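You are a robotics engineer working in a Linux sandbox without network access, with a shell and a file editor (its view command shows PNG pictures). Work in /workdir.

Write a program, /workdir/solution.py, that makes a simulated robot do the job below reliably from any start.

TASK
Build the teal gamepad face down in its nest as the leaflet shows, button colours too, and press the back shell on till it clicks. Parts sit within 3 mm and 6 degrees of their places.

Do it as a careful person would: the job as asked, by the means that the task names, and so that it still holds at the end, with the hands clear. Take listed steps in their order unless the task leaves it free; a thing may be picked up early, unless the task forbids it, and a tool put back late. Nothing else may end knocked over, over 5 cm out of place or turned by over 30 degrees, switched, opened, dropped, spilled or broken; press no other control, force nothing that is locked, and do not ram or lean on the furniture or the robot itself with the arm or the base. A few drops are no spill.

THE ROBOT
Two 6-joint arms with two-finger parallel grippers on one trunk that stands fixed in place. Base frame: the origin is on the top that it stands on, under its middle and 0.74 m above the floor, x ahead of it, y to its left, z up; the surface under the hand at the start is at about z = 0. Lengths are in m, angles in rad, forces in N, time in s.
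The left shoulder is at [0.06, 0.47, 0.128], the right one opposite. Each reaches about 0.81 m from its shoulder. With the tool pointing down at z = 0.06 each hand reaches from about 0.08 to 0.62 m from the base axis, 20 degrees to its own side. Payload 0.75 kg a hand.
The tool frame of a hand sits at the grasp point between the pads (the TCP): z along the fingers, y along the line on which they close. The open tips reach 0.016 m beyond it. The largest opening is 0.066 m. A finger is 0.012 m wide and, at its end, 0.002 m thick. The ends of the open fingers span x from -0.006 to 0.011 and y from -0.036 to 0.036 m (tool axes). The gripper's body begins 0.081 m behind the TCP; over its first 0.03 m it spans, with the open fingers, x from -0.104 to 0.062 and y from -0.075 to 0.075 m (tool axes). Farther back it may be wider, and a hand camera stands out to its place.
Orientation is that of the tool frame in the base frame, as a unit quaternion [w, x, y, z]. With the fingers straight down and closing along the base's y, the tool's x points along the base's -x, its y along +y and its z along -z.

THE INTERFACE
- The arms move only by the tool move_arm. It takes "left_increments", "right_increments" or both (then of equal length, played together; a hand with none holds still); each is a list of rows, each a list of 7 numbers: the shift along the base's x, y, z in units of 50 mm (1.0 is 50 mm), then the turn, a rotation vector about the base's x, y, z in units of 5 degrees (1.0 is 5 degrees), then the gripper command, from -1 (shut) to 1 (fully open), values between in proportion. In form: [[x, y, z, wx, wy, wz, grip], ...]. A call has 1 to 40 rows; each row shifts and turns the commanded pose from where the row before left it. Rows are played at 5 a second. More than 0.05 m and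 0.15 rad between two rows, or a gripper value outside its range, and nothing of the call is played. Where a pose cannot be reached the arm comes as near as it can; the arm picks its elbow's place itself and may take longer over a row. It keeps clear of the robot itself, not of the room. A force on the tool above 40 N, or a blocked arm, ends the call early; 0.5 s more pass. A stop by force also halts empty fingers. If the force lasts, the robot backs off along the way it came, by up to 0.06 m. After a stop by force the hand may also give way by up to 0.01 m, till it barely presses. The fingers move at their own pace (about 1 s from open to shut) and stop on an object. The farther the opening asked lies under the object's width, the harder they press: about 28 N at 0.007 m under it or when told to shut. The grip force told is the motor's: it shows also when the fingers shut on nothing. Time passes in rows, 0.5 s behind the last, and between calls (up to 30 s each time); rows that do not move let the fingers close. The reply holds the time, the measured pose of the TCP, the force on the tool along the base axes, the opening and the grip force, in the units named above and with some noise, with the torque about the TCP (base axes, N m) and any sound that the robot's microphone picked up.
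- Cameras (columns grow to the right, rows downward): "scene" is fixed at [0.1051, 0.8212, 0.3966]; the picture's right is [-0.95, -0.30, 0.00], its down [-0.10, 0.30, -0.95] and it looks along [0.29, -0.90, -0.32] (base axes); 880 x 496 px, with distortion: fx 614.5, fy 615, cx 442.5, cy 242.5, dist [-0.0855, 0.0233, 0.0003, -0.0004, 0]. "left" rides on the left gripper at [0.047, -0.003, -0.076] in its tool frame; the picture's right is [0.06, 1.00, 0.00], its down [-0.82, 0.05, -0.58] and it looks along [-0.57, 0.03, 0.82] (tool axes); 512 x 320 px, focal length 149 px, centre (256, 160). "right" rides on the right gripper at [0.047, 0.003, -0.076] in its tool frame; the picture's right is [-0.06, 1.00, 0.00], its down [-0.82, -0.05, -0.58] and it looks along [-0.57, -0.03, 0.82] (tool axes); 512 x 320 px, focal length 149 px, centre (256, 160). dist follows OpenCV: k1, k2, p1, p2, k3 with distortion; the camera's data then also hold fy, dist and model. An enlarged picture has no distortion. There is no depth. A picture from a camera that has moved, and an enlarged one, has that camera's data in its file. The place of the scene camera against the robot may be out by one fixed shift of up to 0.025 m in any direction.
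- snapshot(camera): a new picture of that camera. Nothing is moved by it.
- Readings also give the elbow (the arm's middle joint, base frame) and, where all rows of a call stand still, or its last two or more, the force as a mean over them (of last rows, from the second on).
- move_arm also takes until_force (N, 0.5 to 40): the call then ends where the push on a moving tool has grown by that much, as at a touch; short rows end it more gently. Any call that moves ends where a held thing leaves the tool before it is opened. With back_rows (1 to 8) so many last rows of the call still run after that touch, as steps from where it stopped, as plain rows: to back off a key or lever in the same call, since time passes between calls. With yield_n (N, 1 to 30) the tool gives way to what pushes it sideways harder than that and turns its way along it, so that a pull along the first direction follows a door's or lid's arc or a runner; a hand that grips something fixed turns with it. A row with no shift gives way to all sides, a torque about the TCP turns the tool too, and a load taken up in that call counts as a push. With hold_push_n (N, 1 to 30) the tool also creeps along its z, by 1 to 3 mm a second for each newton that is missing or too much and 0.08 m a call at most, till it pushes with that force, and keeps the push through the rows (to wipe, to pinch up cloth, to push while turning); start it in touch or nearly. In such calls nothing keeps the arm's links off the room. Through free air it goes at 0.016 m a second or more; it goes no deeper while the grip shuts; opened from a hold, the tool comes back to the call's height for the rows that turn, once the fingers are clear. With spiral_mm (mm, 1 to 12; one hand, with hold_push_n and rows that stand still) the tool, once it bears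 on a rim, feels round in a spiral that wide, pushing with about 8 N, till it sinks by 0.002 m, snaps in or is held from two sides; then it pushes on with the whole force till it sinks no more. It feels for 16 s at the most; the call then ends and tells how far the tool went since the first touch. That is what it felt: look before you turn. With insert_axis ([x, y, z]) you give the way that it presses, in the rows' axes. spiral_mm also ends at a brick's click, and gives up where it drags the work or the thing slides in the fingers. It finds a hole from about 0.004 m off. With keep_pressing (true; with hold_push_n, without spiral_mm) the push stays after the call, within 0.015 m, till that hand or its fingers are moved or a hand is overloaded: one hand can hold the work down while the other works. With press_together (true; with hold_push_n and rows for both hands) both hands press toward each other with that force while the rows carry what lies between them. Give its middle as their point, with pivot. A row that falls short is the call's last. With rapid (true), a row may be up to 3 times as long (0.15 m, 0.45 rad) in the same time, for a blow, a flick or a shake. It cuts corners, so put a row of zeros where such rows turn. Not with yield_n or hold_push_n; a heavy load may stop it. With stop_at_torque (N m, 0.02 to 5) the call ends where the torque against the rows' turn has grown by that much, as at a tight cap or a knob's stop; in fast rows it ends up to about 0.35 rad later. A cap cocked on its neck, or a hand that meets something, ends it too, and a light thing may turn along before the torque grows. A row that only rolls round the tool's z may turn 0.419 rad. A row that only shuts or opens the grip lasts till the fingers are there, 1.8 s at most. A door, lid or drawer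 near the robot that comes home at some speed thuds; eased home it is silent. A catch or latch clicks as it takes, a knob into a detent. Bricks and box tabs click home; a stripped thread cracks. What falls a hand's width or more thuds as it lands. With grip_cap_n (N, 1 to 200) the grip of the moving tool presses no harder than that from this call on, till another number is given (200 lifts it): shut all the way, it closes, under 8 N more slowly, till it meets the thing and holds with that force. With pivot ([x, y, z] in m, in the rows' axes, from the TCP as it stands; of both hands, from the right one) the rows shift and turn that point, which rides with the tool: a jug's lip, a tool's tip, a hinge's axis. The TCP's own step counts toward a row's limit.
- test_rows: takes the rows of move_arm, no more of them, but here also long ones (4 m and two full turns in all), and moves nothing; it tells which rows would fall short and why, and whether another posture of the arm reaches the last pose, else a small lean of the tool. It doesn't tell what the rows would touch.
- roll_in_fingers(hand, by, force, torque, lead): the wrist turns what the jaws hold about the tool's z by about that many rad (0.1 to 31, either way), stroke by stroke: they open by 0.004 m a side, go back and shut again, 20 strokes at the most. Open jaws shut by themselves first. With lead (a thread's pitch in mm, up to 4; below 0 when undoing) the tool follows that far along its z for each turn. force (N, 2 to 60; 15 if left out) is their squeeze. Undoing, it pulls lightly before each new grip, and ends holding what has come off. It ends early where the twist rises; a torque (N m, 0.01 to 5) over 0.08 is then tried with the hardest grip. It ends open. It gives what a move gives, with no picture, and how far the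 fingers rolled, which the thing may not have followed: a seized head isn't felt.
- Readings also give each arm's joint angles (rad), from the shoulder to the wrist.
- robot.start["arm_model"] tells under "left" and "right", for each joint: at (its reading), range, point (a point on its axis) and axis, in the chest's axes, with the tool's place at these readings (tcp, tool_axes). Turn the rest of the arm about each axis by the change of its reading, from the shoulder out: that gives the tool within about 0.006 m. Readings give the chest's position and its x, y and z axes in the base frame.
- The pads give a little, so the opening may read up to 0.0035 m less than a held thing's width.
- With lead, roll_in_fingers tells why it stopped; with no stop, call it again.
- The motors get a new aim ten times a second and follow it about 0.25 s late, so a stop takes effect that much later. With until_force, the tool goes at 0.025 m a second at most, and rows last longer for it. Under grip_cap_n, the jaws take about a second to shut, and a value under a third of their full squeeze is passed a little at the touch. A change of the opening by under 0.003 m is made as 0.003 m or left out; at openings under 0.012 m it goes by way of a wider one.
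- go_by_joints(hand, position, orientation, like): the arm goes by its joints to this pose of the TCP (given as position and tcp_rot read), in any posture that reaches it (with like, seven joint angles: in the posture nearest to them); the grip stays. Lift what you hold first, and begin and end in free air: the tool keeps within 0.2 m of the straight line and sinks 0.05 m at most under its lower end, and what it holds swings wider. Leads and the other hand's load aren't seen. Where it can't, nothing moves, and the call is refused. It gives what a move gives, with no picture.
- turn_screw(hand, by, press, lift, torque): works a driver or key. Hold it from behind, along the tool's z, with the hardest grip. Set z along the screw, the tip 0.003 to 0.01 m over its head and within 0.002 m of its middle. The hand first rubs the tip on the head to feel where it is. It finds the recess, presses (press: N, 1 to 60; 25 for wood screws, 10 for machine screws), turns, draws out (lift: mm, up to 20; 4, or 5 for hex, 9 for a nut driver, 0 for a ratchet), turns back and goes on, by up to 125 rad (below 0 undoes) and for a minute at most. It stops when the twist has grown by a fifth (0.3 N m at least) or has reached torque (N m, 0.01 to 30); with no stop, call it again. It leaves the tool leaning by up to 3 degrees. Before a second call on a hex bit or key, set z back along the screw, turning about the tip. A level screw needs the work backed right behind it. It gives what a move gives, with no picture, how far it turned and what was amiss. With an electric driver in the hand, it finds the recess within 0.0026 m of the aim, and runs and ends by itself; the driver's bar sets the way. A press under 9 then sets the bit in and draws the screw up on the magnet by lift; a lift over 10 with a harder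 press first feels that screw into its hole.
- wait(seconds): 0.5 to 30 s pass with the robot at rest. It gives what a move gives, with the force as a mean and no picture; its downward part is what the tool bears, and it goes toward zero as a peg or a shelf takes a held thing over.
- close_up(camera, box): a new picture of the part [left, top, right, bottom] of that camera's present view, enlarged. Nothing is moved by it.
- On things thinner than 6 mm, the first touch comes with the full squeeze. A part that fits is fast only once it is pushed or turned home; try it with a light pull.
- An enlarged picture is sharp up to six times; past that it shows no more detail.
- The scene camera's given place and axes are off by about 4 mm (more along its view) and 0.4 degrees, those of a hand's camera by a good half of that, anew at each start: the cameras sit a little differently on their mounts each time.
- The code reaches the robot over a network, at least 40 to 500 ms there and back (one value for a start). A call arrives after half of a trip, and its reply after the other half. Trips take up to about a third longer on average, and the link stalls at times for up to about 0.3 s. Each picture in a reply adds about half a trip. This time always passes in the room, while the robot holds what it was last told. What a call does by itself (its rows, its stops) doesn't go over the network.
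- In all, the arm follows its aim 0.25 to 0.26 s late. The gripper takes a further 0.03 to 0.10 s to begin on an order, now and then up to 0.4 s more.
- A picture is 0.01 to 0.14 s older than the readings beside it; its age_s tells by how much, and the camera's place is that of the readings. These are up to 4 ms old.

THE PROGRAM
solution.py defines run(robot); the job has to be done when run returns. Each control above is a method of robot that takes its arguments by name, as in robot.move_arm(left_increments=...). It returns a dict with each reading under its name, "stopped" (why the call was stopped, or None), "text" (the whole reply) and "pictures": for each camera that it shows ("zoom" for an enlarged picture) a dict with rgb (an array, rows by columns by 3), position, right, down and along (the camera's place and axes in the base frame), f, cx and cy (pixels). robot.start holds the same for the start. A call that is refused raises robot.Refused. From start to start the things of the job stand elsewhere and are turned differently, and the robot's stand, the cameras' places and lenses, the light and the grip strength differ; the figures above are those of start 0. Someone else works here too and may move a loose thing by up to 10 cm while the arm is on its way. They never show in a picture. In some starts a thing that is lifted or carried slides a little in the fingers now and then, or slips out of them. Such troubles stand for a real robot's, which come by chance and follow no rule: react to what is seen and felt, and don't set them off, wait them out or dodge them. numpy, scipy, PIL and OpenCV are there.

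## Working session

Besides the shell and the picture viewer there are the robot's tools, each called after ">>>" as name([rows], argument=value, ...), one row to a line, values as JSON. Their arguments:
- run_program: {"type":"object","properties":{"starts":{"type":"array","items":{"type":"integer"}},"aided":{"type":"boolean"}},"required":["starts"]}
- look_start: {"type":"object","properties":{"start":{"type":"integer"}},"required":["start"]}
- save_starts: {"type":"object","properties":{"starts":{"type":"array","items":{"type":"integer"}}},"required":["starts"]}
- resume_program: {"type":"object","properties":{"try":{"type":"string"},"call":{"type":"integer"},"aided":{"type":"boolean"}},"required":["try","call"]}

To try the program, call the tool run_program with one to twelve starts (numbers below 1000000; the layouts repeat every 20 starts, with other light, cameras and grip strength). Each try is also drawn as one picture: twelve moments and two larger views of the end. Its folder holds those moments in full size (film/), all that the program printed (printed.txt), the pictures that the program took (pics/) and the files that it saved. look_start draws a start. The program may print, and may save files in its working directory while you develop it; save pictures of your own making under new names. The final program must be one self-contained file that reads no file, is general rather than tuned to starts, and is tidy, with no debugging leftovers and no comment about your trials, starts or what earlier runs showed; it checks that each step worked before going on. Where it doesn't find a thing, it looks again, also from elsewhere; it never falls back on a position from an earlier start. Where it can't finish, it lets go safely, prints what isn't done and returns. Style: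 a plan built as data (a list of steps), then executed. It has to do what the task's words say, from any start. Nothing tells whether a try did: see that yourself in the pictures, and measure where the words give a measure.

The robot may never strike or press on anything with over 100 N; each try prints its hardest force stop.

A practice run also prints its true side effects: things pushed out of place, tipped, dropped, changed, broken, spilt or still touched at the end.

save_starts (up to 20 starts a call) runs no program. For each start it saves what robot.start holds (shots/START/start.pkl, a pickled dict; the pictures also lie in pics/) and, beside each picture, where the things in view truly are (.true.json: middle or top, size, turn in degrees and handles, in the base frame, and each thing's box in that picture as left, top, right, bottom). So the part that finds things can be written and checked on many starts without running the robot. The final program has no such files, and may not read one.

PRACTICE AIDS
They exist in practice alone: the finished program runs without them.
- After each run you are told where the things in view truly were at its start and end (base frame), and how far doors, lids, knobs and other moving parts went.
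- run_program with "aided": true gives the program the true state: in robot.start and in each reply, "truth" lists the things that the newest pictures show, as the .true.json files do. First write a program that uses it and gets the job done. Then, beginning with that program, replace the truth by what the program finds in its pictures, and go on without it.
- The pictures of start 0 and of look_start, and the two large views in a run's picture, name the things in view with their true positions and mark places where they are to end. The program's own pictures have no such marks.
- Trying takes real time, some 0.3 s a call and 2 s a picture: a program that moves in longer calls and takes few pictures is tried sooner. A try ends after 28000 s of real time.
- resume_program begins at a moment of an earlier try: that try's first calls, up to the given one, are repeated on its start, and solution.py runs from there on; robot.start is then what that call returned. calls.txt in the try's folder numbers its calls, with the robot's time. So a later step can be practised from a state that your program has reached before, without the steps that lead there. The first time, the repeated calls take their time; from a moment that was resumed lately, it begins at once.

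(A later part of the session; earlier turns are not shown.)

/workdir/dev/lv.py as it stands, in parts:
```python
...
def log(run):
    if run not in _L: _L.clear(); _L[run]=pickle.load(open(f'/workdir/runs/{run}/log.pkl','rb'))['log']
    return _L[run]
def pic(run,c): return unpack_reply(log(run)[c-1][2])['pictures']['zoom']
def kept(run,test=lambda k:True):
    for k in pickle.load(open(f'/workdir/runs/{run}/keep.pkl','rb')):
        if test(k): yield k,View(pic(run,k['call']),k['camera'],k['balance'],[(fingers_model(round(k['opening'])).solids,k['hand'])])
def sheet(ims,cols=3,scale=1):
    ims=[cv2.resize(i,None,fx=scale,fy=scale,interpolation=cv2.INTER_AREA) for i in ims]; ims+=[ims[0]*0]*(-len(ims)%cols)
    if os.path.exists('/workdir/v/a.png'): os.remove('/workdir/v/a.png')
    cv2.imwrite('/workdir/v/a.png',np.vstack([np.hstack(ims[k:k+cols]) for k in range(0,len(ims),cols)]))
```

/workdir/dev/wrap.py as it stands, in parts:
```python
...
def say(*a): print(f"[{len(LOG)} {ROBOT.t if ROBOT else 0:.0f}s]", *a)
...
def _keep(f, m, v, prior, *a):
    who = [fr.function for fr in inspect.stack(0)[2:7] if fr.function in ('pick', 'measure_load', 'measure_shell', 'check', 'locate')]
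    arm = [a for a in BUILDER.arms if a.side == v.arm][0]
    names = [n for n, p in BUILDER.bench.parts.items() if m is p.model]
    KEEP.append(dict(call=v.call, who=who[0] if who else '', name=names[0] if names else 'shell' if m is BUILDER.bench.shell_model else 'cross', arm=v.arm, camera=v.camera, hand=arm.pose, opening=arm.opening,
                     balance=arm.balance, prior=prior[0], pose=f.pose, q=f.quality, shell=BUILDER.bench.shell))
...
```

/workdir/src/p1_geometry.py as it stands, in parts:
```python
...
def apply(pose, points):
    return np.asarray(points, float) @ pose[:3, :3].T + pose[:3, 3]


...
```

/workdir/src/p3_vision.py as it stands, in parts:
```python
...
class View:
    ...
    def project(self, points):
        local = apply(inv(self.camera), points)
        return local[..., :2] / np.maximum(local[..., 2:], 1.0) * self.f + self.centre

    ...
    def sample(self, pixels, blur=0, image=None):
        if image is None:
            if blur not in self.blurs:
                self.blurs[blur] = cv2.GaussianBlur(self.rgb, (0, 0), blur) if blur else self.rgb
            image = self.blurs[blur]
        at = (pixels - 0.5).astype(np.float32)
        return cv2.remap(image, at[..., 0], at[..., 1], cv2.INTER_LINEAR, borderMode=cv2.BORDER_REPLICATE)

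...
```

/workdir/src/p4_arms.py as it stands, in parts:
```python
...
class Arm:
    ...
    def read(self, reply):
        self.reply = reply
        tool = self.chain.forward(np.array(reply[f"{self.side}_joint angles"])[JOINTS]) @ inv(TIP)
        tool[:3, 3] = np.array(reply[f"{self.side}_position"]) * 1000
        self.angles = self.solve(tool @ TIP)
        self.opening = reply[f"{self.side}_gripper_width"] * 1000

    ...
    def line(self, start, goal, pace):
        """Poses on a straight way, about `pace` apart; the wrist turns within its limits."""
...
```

```bash
cd /workdir; cat dev/wrap.py dev/build.sh dev/replay.py dev/ed.py dev/lv.py dev/t6.py dev/j10.py; ls runs
```

```text
# ===== dev wrapper =====
import pickle, time, traceback, sys, os
np.set_printoptions(precision=2, suppress=True, linewidth=200)
LOG = []; DBG = []; SAVE = True
def ps(T): return f"{T[:3,3].round(1)} tilt {tilt_of(T):.1f} yaw {heading_of(T[:3,0]):.1f}"
def pack(r):
    r = dict(r)
    if r.get('pictures'):
        r['pictures'] = {k: {**p, 'rgb': cv2.imencode('.png', p['rgb'], [cv2.IMWRITE_PNG_COMPRESSION, 1])[1]} for k, p in r['pictures'].items()}
    return r
def unpack_reply(r):
    r = dict(r)
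    if r.get('pictures'):
        r['pictures'] = {k: {**p, 'rgb': cv2.imdecode(p['rgb'], 1)} for k, p in r['pictures'].items()}
    return r
class Logged:
    def __init__(s, robot): s.r = robot; s.start = robot.start; s.Refused = robot.Refused; s.t = 0
    def __getattr__(s, name):
        if name.startswith('__'): raise AttributeError(name)
        def call(**k):
            r = getattr(s.r, name)(**k); LOG.append((name, k, pack(r))); s.t = r.get('time_s', s.t)
            if r.get('stopped'): say('STOPPED', r['stopped'])
            for key in r:
                if 'sound' in key and r[key]: say('SOUND', key, r[key])
            return r
        return call
    def __reduce__(s): return (str, ('robot',))
ROBOT = None
def say(*a): print(f"[{len(LOG)} {ROBOT.t if ROBOT else 0:.0f}s]", *a)
def draw(view, items, s=1, gam=0.7, text=''):
    im = (255*np.clip(view.rgb[..., ::-1]/255, 0, 1)**gam).astype(np.uint8); im = cv2.resize(im, None, fx=s, fy=s, interpolation=cv2.INTER_CUBIC)
    for model, pose in items:
        if isinstance(model, list):
            for so in model:
                h = cv2.convexHull(np.round(np.clip(view.project(apply(pose, so.points))*s-0.5, -4000, 4000)*8).astype(np.int32)); cv2.polylines(im, [h], True, (0, 200, 255), 1, cv2.LINE_AA, 3)
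            continue
        e, a = visible_edges(model, pose, view)
        if len(e) == 0: continue
        sc = view.scale_at(apply(pose, model.middle))
        n, t, st = match_edges(e, a, pose, view, max(2, .4*sc)); uv = view.project(apply(pose, e['at'])); miss = abs(((t-uv)*n).sum(1))
        for p, m, w in zip(uv, miss, st): cv2.circle(im, tuple(np.round((p*s-0.5)*8).astype(int)), 6, (0, 255, 0) if m < max(.8, .2*sc) and w > 0.3 else (255, 0, 255), -1, cv2.LINE_AA, 3)
    cv2.putText(im, text, (3, 14), 0, 0.45, (0, 255, 255), 1)
    return im
_look = Arm.look
VIEWS = {}
def look(self, *a, **k):
    v = _look(self, *a, **k); v.call = len(LOG); v.arm = self.side; v.angles = self.angles
    return v
Arm.look = look
_refine = refine
def refine(model, pose, view, *a, **k):
    f = _refine(model, pose, view, *a, **k)
    for v in [view]:
        if hasattr(v, 'call'):
            key = (v.call, id(model))
            if key not in VIEWS or VIEWS[key][0] < f.quality:
                VIEWS[key] = (f.quality, cv2.imencode('.jpg', draw(v, [(model, f.pose)], text=f"{v.call} {v.arm[0]} q{f.quality:.2f} n{f.count} {ps(f.pose)}"), [1, 88])[1])
    return f
_run = globals().get("run")
def run(robot):
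    global ROBOT
    t = time.time(); ROBOT = Logged(robot)
    try: globals().get('experiment', _run)(ROBOT)
    except Exception: traceback.print_exc(file=sys.stdout)
    finally:
        if SAVE: pickle.dump(dict(start=pack(robot.start), log=LOG), open('log.pkl', 'wb'))
        pickle.dump(KEEP, open('keep.pkl', 'wb'))
        os.makedirs('dbg', exist_ok=True); seen = {}
        for (c, _), (q, b) in VIEWS.items():
            seen[c] = seen.get(c, -1)+1; open(f'dbg/{c:04d}_{seen[c]}.jpg', 'wb').write(b.tobytes())
        say('real', round(time.time()-t), 'cpu', round(time.process_time()))

def _wrap(cls, name, after=None, before=None):
    f = getattr(cls, name) if cls else globals()[name]
    def g(*a, **k):
        if before: before(*a, **k)
        r = f(*a, **k)
        if after: after(r, *a, **k)
        return r
    setattr(cls, name, g) if cls else globals().__setitem__(name, g)
D6 = np.array([1, 1, 1, 57.3, 57.3, 57.3])
def gs(g): return str((g*D6).round(1))
def hs(h): return f"az {heading_of(-h[:3,0]*1.0):.0f} lean {(180-tilt_of(h))*-np.sign(h[2,0])*-1:.0f}"
_wrap(Builder, 'calibrate', lambda r, s: say('shell', ps(s.bench.shell)))
_wrap(Builder, 'survey', lambda r, s: say('survey', *[f"{n}:{p.score:.2f}" for n, p in s.bench.parts.items()]))
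_wrap(Builder, 'install', before=lambda s, n: say('=====', n))
_wrap(Builder, 'locate', lambda r, s, p: say('located', ps(p.pose), f"s{p.score:.2f}"))
_wrap(None, 'plan_transfer', lambda t, p, *a: say('plan', t.arm.side, 'final' if t.final else f'RELAY {t.target[:3,3].round()}', f"c{t.cost:.1f} w{t.width} o{t.opening}", 'pick', hs(p.pose@inv(t.held)), 'put', hs(t.target@inv(t.held))))
_wrap(None, 'track', lambda f, m, v, prior, *a: say(f'  track q{f.quality:.2f} n{f.count}', gs(gap(f.pose, prior[0]))))
_wrap(Arm, 'come_down', lambda r, s, g: say('  down', gs(gap(s.pose, g))))
_wrap(Arm, 'set_grip', lambda r, s, o: o == 0 and say(f'  grip {s.opening:.1f}'))
_wrap(Builder, 'sink', lambda r, s, a, g: say('  sink', r, gs(gap(a.pose, g))))
import inspect
KEEP = []
def _keep(f, m, v, prior, *a):
    who = [fr.function for fr in inspect.stack(0)[2:7] if fr.function in ('pick', 'measure_load', 'measure_shell', 'check', 'locate')]
    arm = [a for a in BUILDER.arms if a.side == v.arm][0]
    names = [n for n, p in BUILDER.bench.parts.items() if m is p.model]
    KEEP.append(dict(call=v.call, who=who[0] if who else '', name=names[0] if names else 'shell' if m is BUILDER.bench.shell_model else 'cross', arm=v.arm, camera=v.camera, hand=arm.pose, opening=arm.opening,
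                     balance=arm.balance, prior=prior[0], pose=f.pose, q=f.quality, shell=BUILDER.bench.shell))
_wrap(None, 'track', _keep)
_wrap(Builder, '__init__', lambda r, s, robot: globals().__setitem__('BUILDER', s))
#!/bin/bash
# build.sh [experiment.py]  -> dev solution ; build.sh final -> clean solution
cd /workdir
if [ "$1" = final ]; then cat src/p*.py > solution.py; else cat src/p*.py dev/wrap.py $1 > solution.py; fi
python3 -m py_compile solution.py && rm -rf __pycache__
"""replay.py RUN [experiment.py]: run the present sources against a logged try"""
import glob,pickle,sys,os
run_dir=os.path.abspath(sys.argv[1]) if __name__=='__main__' else None
for _f in sorted(glob.glob('/workdir/src/p*.py'))+['/workdir/dev/wrap.py']+([os.path.abspath(a) for a in sys.argv[2:]] if __name__=='__main__' else []): exec(compile(open(_f).read(),_f,'exec'))
class Replay:
    class Refused(Exception): pass
    def __init__(s,d):
        L=pickle.load(open(d+'/log.pkl','rb')); s.start=unpack_reply(L['start']); s.log=L['log']; s.i=0
    def __getattr__(s,name):
        def call(**k):
            if s.i>=len(s.log) or s.log[s.i][0]!=name: raise SystemExit(f'replay diverges at {s.i+1}: {name}')
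            s.i+=1; return unpack_reply(s.log[s.i-1][2])
        return call
if __name__=='__main__':
    SAVE=False; rp='/tmp/rp/'+os.path.basename(run_dir); os.makedirs(rp,exist_ok=True); os.chdir(rp); os.system('rm -rf dbg'); run(Replay(run_dir))

def sub(path,old,new,count=1):
    path='/workdir/src/'+path; s=open(path).read(); assert old in s,(path,old); open(path,'w').write(s.replace(old,new,count))
def cut(path,start,end,new):
    path='/workdir/src/'+path; s=open(path).read(); i=s.index(start); j=s.index(end,i+1) if end else len(s); open(path,'w').write(s[:i]+new+s[j:])
from replay import *
sys.path.insert(0,'/workdir')
_L={}
def log(run):
    if run not in _L: _L.clear(); _L[run]=pickle.load(open(f'/workdir/runs/{run}/log.pkl','rb'))['log']
    return _L[run]
def pic(run,c): return unpack_reply(log(run)[c-1][2])['pictures']['zoom']
def kept(run,test=lambda k:True):
    for k in pickle.load(open(f'/workdir/runs/{run}/keep.pkl','rb')):
        if test(k): yield k,View(pic(run,k['call']),k['camera'],k['balance'],[(fingers_model(round(k['opening'])).solids,k['hand'])])
def sheet(ims,cols=3,scale=1):
    ims=[cv2.resize(i,None,fx=scale,fy=scale,interpolation=cv2.INTER_AREA) for i in ims]; ims+=[ims[0]*0]*(-len(ims)%cols)
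    if os.path.exists('/workdir/v/a.png'): os.remove('/workdir/v/a.png')
    cv2.imwrite('/workdir/v/a.png',np.vstack([np.hstack(ims[k:k+cols]) for k in range(0,len(ims),cols)]))
from lv import *
def arms(c):
    out=[]
    for r in (rectangle(13,4.5),rectangle(4.5,13)): out.append(Solid(rings_of(r,[(c,0),(0,c),(0,9)])))
    return out
disc=[prism(circle(15,corners=72),9,13)]; m=cross_model(False); ims=[]
for run,c in [('015_start3',392),('015_start8',245),('015_start8',269),('015_start8',296)]:
    for k,v in kept(run,lambda k:k['call']==c):
        f=track(m,v,belief(k['prior'],(2,.6,2),(1,2,3),k['hand'][:3,:3]),5); like=v.likeness(m)*(1-v.silhouette(disc,f.pose))
        for ch in (0.01,.5,.8,1,1.3):
            A=arms(ch); sc=np.array([(like*v.silhouette(A,f.pose@turned(Z,t))).sum() for t in range(90)])/v.scale_at(f.pose[:3,3])**2
            b=sc.argmax(); far=[s for t,s in enumerate(sc) if 8<(t-b)%90<82]
            print(c,ch,'q%.2f'%f.quality,'yaw',round(heading_of((f.pose@turned(Z,b))[:3,0])%90),'best %.1f second %.1f'%(sc.max(),max(far)),np.roll(sc,4-b)[:9].round(1))
            if ch==.8: ims.append(draw(v,[(A+disc,f.pose@turned(Z,b))],2)[100:400,260:760]); ims.append(cv2.cvtColor(cv2.resize((like*127+128).astype(np.uint8),None,fx=2,fy=2),8)[100:400,260:760])
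sheet(ims,4,.75)
import pickle,numpy as np,sys
np.set_printoptions(precision=1,suppress=True,linewidth=220)
L=pickle.load(open(f'../runs/{sys.argv[1]}/log.pkl','rb'))['log']
for rng in sys.argv[2:]:
    a,b=map(int,rng.split('-'))
    for c in range(a,b+1):
        n,k,r=L[c-1]
        if n!='move_arm': print(c,n); continue
        s='left' if 'left_increments' in k else 'right'; rows=np.array(k[s+'_increments'])
        print(c,s[0],len(rows),'cmd',rows[:,:3].sum(0)*50,'pos',np.array(r[s+'_position'])*1e3,'F',np.array(r[s+'_wrist_force']),'w',round(r[s+'_gripper_width']*1e3,1),r[s+'_gripper_force'],{a:b for a,b in k.items() if 'incr' not in a} or '',r['stopped'] or '',[v for kk,v in r.items() if 'sound' in kk] or '')
    print()
002_start0
003_start6
004_start6
005_start6
006_start6
007_start6
008_start0
009_start0
010_start6
011_start6
012_start6
013_start13
014_start0
014_start1
014_start7
015_start3
015_start8
016_start8
017_start8
```

```bash
cd /workdir/dev; python3 - <<'E'
s=open('wrap.py').read()
s=s.replace("def _keep(f, m, v, prior, *a):\n","def _keep(f, m, v, prior, *a):\n    if not hasattr(v, 'arm'): return\n")
s=s.replace("""            for key in r:
                if 'sound' in key and r[key]: say('SOUND', key, r[key])
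""","""            if r.get('heard'): say('HEARD', r['heard'])
""")
open('wrap.py','w').write(s)
E
rm -f ../v/a.png; python3 t6.py 2>&1 | grep -v track
```

```text
392 0.01 q0.85 yaw 66 best 0.3 second -1.9 [-0.7 -0.4 -0.1  0.1  0.3  0.1 -0.3 -0.1 -0.6]
392 0.5 q0.85 yaw 66 best 1.1 second -1.2 [-0.1  0.2  0.6  0.8  1.1  1.1  0.7  0.6  0.3]
392 0.8 q0.85 yaw 66 best 1.4 second -1.0 [0.1 0.5 1.  1.2 1.4 1.3 1.  0.8 0.4]
392 1 q0.85 yaw 66 best 1.4 second -0.9 [0.3 0.6 1.  1.3 1.4 1.4 1.2 0.8 0.5]
392 1.3 q0.85 yaw 66 best 1.5 second -0.7 [0.4 0.8 1.  1.3 1.5 1.4 1.1 0.7 0.5]
245 0.01 q0.75 yaw 49 best 7.4 second 6.5 [7.1 7.3 7.4 7.4 7.4 7.4 7.4 7.2 7.2]
245 0.5 q0.75 yaw 50 best 7.0 second 5.9 [7.  7.  7.  7.  7.  6.8 6.7 6.5 6.4]
245 0.8 q0.75 yaw 48 best 6.7 second 5.8 [6.3 6.4 6.4 6.6 6.7 6.7 6.6 6.4 6.2]
245 1 q0.75 yaw 48 best 6.4 second 5.8 [5.8 6.2 6.3 6.3 6.4 6.4 6.3 6.1 6. ]
245 1.3 q0.75 yaw 46 best 5.9 second 5.3 [5.  5.5 5.6 5.6 5.9 5.9 5.7 5.8 5.8]
269 0.01 q0.75 yaw 39 best 4.6 second 3.9 [4.3 4.3 4.1 4.2 4.6 4.4 4.5 4.2 4.1]
269 0.5 q0.75 yaw 14 best 3.9 second 3.8 [2.2 2.8 3.  3.5 3.9 3.2 3.4 2.7 3.2]
269 0.8 q0.75 yaw 13 best 3.5 second 3.4 [1.4 2.2 2.4 2.9 3.5 3.3 3.4 2.9 3.2]
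269 1 q0.75 yaw 41 best 3.2 second 3.1 [2.8 2.4 2.7 3.  3.2 3.2 3.  2.8 2.8]
269 1.3 q0.75 yaw 13 best 2.9 second 2.6 [0.9 1.6 2.  2.3 2.9 2.7 2.7 2.6 2.6]
296 0.01 q0.82 yaw 17 best 3.5 second 2.2 [2.  2.5 2.9 3.2 3.5 3.3 3.4 3.4 3. ]
296 0.5 q0.82 yaw 16 best 3.3 second 1.7 [1.5 2.  2.4 2.5 3.3 3.1 3.1 3.1 2.6]
296 0.8 q0.82 yaw 17 best 3.1 second 1.5 [1.9 2.3 2.6 2.6 3.1 2.9 2.6 2.4 2.2]
296 1 q0.82 yaw 18 best 2.9 second 1.3 [2.1 2.4 2.6 2.7 2.9 2.6 2.2 1.9 1.7]
296 1.3 q0.82 yaw 17 best 2.6 second 1.0 [1.5 1.8 2.3 2.2 2.6 2.4 2.2 2.  1.6]
```

View /workdir/v/a.png

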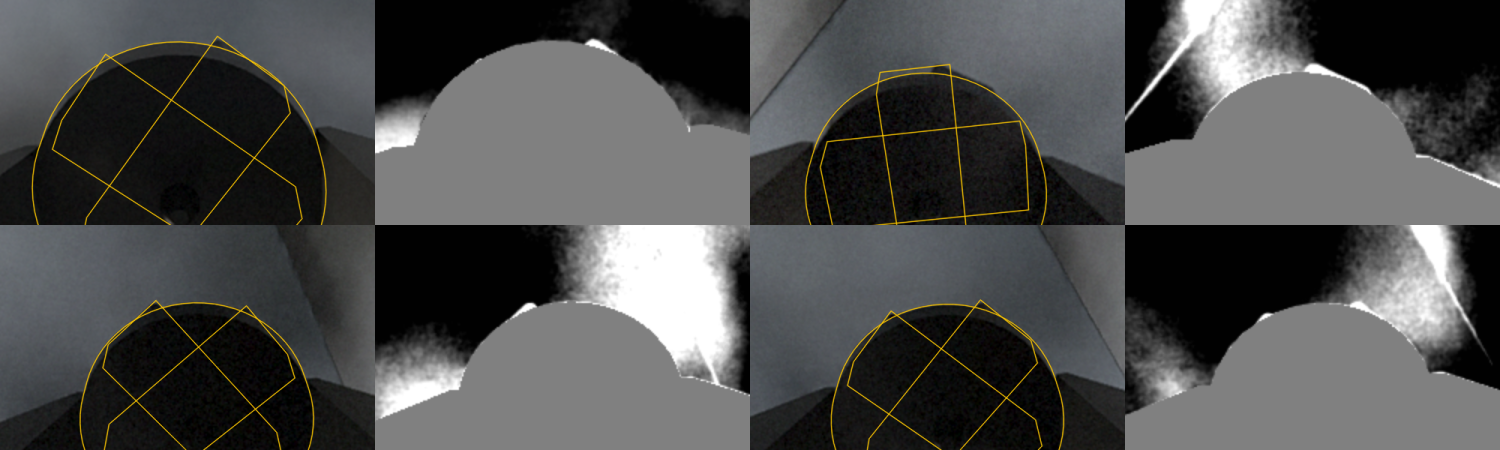

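```bash
cd /workdir/dev; cat > t7.py <<'E'
from lv import *
ims=[]
for run in ['015_start3','015_start8']:
    for k,v in kept(run,lambda k:k['name']=='cross' and k['who'] in('pick',)):
        for c in range(k['call']-6,k['call']+1):
            if log(run)[c-1][0]=='close_up':
                p=pic(run,c); im=p['rgb'][...,::-1].astype(np.float32); im=cv2.GaussianBlur(im,(0,0),1)
                print(run,c,p['f'],np.round(p['along'],2))
                ims.append((255*np.clip(im/90,0,1)**.7).astype(np.uint8))
sheet(ims,3,1)
E
rm -f ../v/a.png; python3 t7.py; grep -n "cross" -A22 ../runs/015_start8/printed.txt | sed -n 25,90p
```

```text
015_start3 359 843.9 [-0.11  0.75 -0.65]
015_start3 362 319.7 [ 0.39 -0.6  -0.7 ]
015_start3 365 555.5 [ 0.28 -0.54 -0.79]
015_start3 378 380.2 [ 0.21 -0.71 -0.67]
015_start3 380 448.2 [ 0.18 -0.58 -0.8 ]
015_start3 384 671.1 [ 0.56  0.19 -0.81]
015_start8 231 416.9 [-0.42  0.28 -0.86]
015_start8 233 343.4 [-0.4   0.43 -0.81]
015_start8 236 570.8 [ 0.25 -0.46 -0.86]
015_start8 254 359.4 [ 0.37 -0.66 -0.66]
015_start8 258 508.9 [ 0.29  0.53 -0.8 ]
015_start8 282 313.0 [ 0.23  0.75 -0.62]
015_start8 284 364.1 [ 0.22  0.5  -0.84]
015_start8 287 526.0 [ 0.38  0.51 -0.77]
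64:[227 404s] ===== cross
65-[233 414s] located [248.1  88.9   4.7] tilt 2.8 yaw 6.4 s0.75
66-[233 414s] plan left RELAY [240.  30.   6.] c0.4 w30 o42.0 pick az -62 lean 3 put az -54 lean -0
67-[236 423s]   track q0.89 n124 [ 0.9 -1.3 -0.3 -2.8 -1.5  0.5]
68-[239 428s]   down [-0.4  0.5  0.4  0.1  0.2  0. ]
69-[241 430s]   grip 28.3
70-[245 435s]   track q0.76 n143 [ 0.3 -0.2 -0.6 -0.7 -0.3  2.3]
71-[249 441s]   down [ 0.2  0.7 -0.4  0.1  0.  -0.1]
72-[250 442s]   sink True [ 0.1  0.8 -0.4  0.1  0.  -0.1]
73-[254 448s] located [239.2  32.2   5.4] tilt 0.4 yaw 7.7 s0.76
74-[254 448s] plan right final c5.2 w30 o42.0 pick az 66 lean -0 put az 57 lean -0
75-[258 458s]   track q0.70 n126 [ 0.4 -1.  -1.8  0.5 -0.  -0.1]
76-[265 466s]   down [ 0.4  0.2  0.2  0.  -0.1 -0.1]
77-[267 469s]   grip 28.3
78-[269 471s]   track q0.75 n149 [ 0.1 -0.4 -0.2 -0.3 -0.8  3.4]
79:Trying again: the cross can't be seated as it is held.
80-[272 475s]   track q0.80 n150 [-0.  -0.   0.   0.1  0.1 -1.9]
81-[277 482s]   down [-0.5  0.1  0.   0.1 -0.  -0.1]
82-[278 483s]   sink True [ 0.  -0.6 -1.5 -0.1  0.1 -0.1]
83-[284 491s] located [240.7 -30.6   6.1] tilt 1.2 yaw 0.1 s0.68
84-[284 491s] plan right final c5.2 w30 o42.0 pick az 58 lean -1 put az 57 lean -0
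85-[287 496s]   track q0.90 n127 [-0.6 -0.1 -1.8 -0.7  1.4 -0.1]
86-[292 502s]   down [ 0.2 -1.   0.2  0.1  0.1 -0.1]
87-[294 504s]   grip 28.3
88-[296 506s]   track q0.74 n147 [ 0.1 -0.  -0.5  0.1 -0.5  1.8]
89-[299 511s]   track q1.00 n173 [-0.3  0.1  0.6 -0.3  0.3 -0. ]
90-[300 511s]   track q0.71 n148 [-0.1 -0.1  0.1 -0.3  0.4 -0.9]
91-[304 518s]   down [-0.9 -0.4  0.4 -0.1  0.1 -0.2]
92-[307 522s]   sink False [ 2.2  2.2  3.2  1.5 -0.8 -0.1]
93-[311 527s]   track q0.70 n150 [-1.1  0.   2.1  1.7  3.3 -0.3]
94-[316 535s]   down [-0.2 -0.1  0.2  0.   0.2 -0.1]
95-[317 536s]   sink True [-0.1  0.   0.   0.4  0.1 -0.1]
96-[322 542s]   track q0.97 n112 [ 0.4 -0.1 -1.6  1.2  0.4 -1.9]
97-[322 542s] ===== left pad
98-[325 548s] located [309.3 246.6  14.3] tilt 0.2 yaw 0.6 s0.90
99-[325 548s] plan left final c2.3 w35 o47.0 pick az -46 lean -0 put az -62 lean -0
100-[328 552s]   track q0.92 n123 [ 0.2 -0.3 -0.   0.1  0.3  0. ]
101-[332 557s]   down [ 0.6  0.6 -0.1  0.  -0.   0.2]
```

View /workdir/v/a.png

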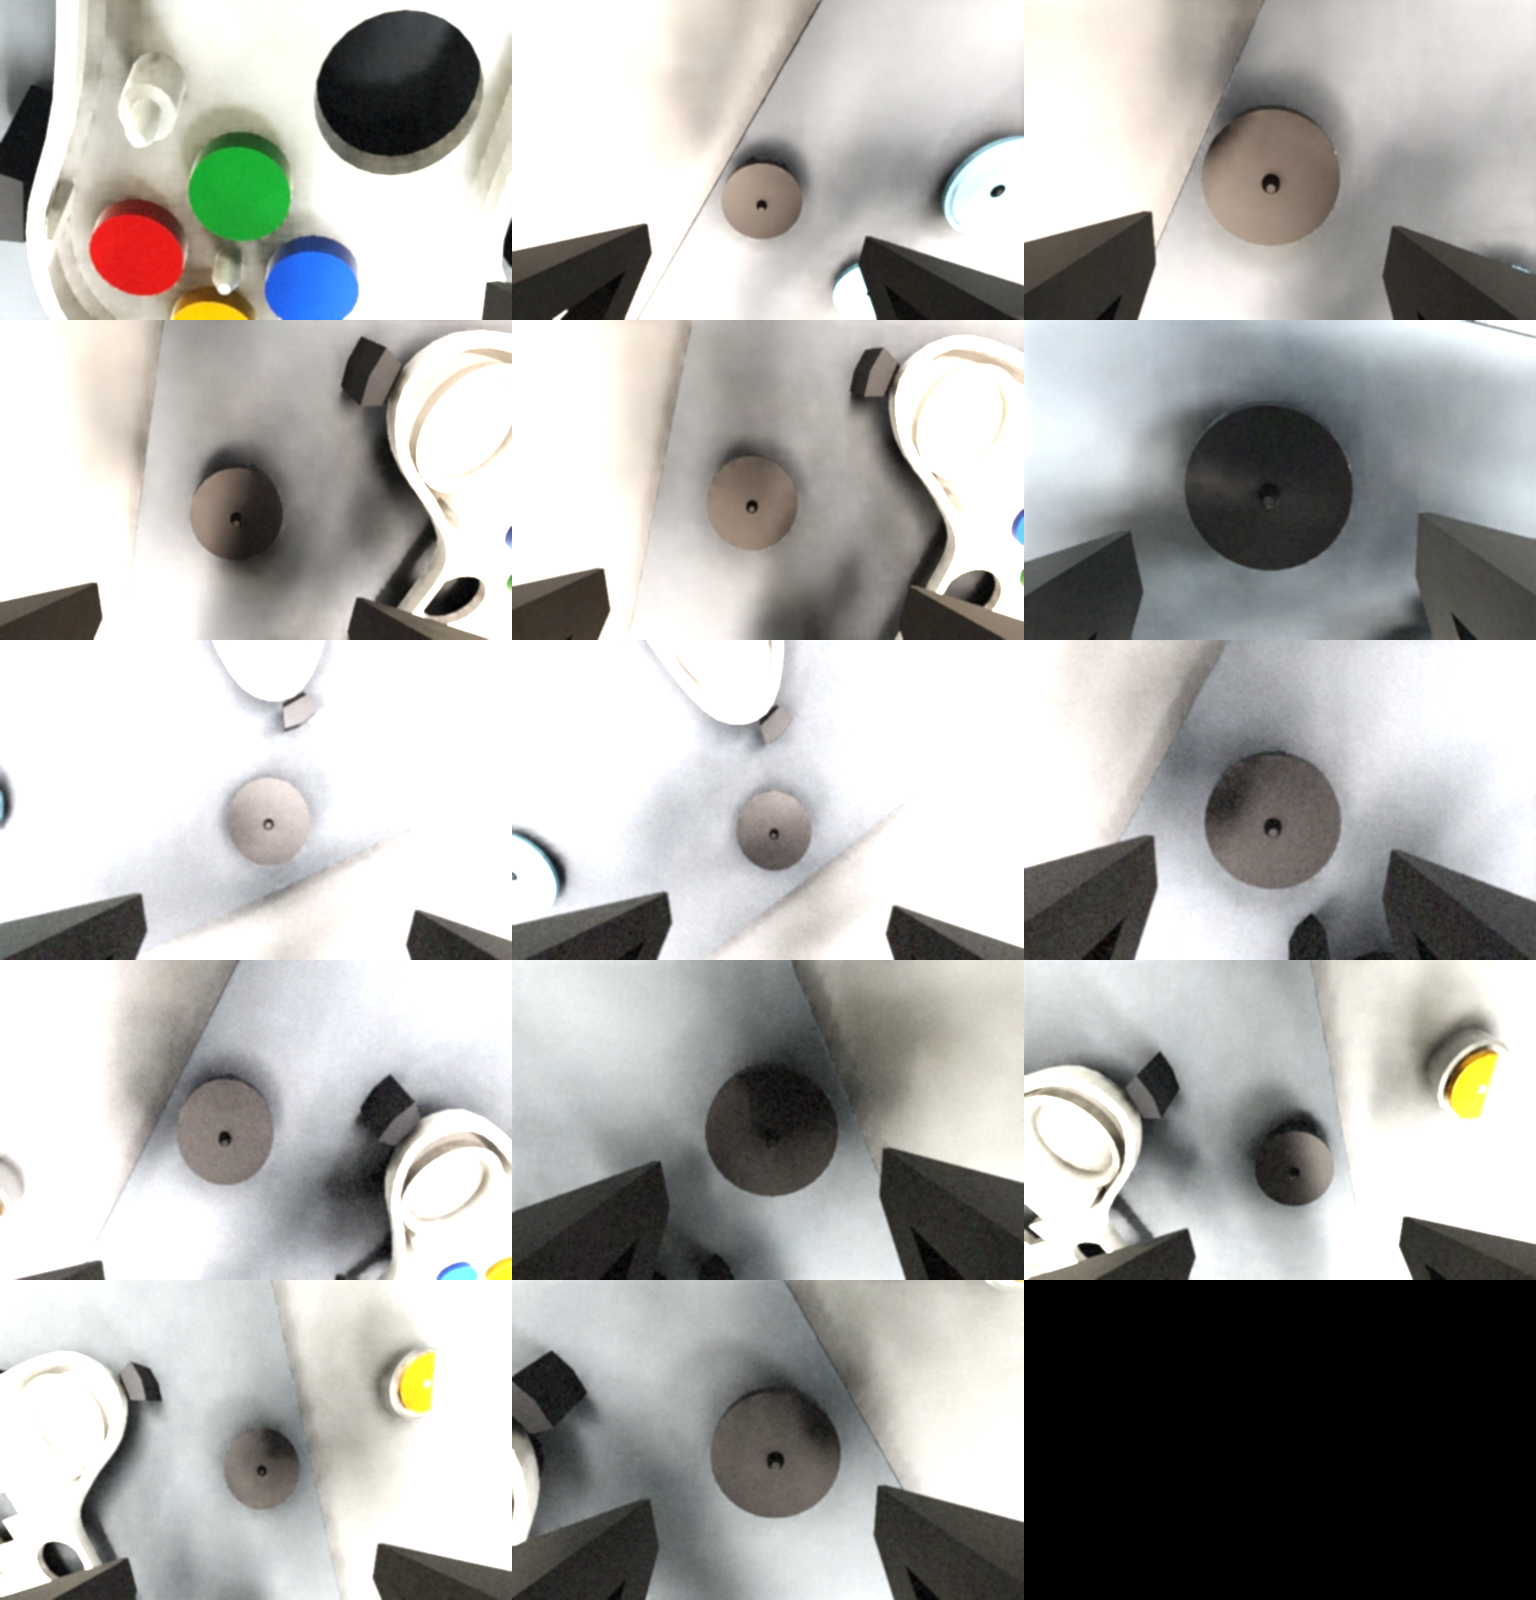

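```bash
cd /workdir/dev; cat > t8.py <<'E'
from lv import *
ims=[]
def flat(v,pose,z,hx,hy,s=6):
    xs=np.arange(hx,-hx,-1/s); ys=np.arange(hy,-hy,-1/s)
    P=np.stack(np.broadcast_arrays(xs[:,None],ys[None,:],z),-1)
    im=v.sample(v.project(apply(pose,P)))
    im=(255*np.clip(im[...,::-1]/255,0,1)**.8).astype(np.uint8).copy()
    for x in range(-int(hx)//5*5,int(hx)+1,5): cv2.line(im,(0,int((hx-x)*s)),(6 if x else 14,int((hx-x)*s)),(0,255,255))
    for y in range(-int(hy)//5*5,int(hy)+1,5): cv2.line(im,(int((hy-y)*s),0),(int((hy-y)*s),6 if y else 14),(0,255,255))
    return im
for k,v in kept('015_start8',lambda k:k['name'] in('battery','back shell')):
    print(k['call'],k['who'],k['name'],ps(k['pose']),round(k['q'],2))
    ims.append(flat(v,k['pose'],8.5 if k['name']=='battery' else 18,25,35,7))
sheet(ims,3,1)
E
rm -f ../v/a.png; python3 t8.py; python3 - <<'E'
import json
for i in range(20):
    t=json.load(open(f'/workdir/shots/{i}/pics/000_scene.true.json'))
    t=t if isinstance(t,list) else t.get('things',t)
    if i==0: print(json.dumps(t)[:2500])
E
```

```text
493 pick battery [ 341.7 -220.1    7.3] tilt 1.2 yaw 179.1 0.95
525 pick battery [ 245.  -223.1    7.8] tilt 1.2 yaw -2.5 0.94
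537 measure_load battery [340.8  -6.8  57.4] tilt 0.2 yaw -0.8 0.71
548 check battery [341.6  -4.2  37.7] tilt 1.7 yaw -0.9 0.95
554 pick back shell [442.7 189.2   5.1] tilt 0.9 yaw -0.7 0.81
567 measure_load back shell [351.3  -2.6  53.6] tilt 1.0 yaw -1.3 0.82
578 check back shell [352.8  -4.7  34.5] tilt 1.0 yaw -0.5 0.78
[{"name": "red pad button", "centre": [0.391, -0.117, 0.013], "size": [0.014, 0.014, 0.013], "yaw": 118.0, "tilt": 0, "foot_top_z": [0.006, 0.019], "box": [449, 278, 458, 287]}, {"name": "yellow pad button", "centre": [0.496, 0.031, 0.007], "size": [0.014, 0.014, 0.013], "yaw": 95.0, "tilt": 0, "foot_top_z": [0.0, 0.013], "box": [356, 306, 366, 318]}, {"name": "blue pad button", "centre": [0.426, 0.038, 0.013], "size": [0.014, 0.014, 0.013], "yaw": 29.0, "tilt": 0, "foot_top_z": [0.006, 0.019], "box": [397, 311, 406, 322]}, {"name": "green pad button", "centre": [0.447, -0.016, 0.013], "size": [0.014, 0.014, 0.013], "yaw": 86.0, "tilt": 0, "foot_top_z": [0.006, 0.019], "box": [397, 296, 406, 306]}, {"name": "direction cross", "centre": [0.234, 0.289, 0.014], "size": [0.03, 0.03, 0.017], "yaw": 38.0, "tilt": 0, "foot_top_z": [0.006, 0.023], "box": [472, 424, 502, 451]}, {"name": "contact pad", "centre": [0.305, 0.24, 0.016], "size": [0.035, 0.033, 0.004], "yaw": -90.0, "tilt": 0, "foot_top_z": [0.014, 0.018], "box": [421, 390, 452, 408]}, {"name": "contact pad", "centre": [0.305, 0.3, 0.016], "size": [0.035, 0.033, 0.004], "yaw": -90.0, "tilt": 0, "foot_top_z": [0.014, 0.018], "box": [402, 418, 436, 440]}, {"name": "main board", "centre": [0.474, -0.123, 0.015], "size": [0.12, 0.048, 0.031], "yaw": -69.0, "tilt": 49, "foot_top_z": [-0.017, 0.047], "box": [394, 252, 423, 293]}, {"name": "flat battery", "centre": [0.345, -0.165, 0.011], "size": [0.05, 0.03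, 0.009], "yaw": -90.0, "tilt": 0, "foot_top_z": [0.006, 0.015], "box": [475, 270, 498, 286]}, {"name": "upright rumble motor", "centre": [0.413, -0.017, 0.017], "size": [0.022, 0.022, 0.021], "yaw": -80.0, "tilt": 0, "foot_top_z": [0.006, 0.027], "box": [415, 294, 429, 310]}, {"name": "upright rumble motor", "centre": [0.241, -0.096, 0.017], "size": [0.022, 0.022, 0.021], "yaw": 29.0, "tilt": 0, "foot_top_z": [0.006, 0.027], "box": [532, 289, 547, 305]}, {"name": "teal back shell", "centre": [0.416, 0.245, 0.015], "size": [0.165, 0.103, 0.018], "yaw": -90.0, "tilt": 0, "foot_top_z": [0.006, 0.024], "box": [284, 350, 407, 438]}, {"name": "front shell", "centre": [0.328, 0.05, 0.032], "size": [0.165, 0.103, 0.02], "yaw": -90.0, "tilt": 0, "foot_top_z": [0.022, 0.042], "box": [416, 291, 508, 351]}, {"name": "grey work board", "centre": [0.35, 0.05, 0.022], "size": [0.62, 0.26, 0.043], "yaw": -90.0, "tilt": 0, "foot_top_z": [0.0, 0.044], "box": [243, 244, 565, 493]}, {"name": "teal gamepad leaflet", "centre": [
```

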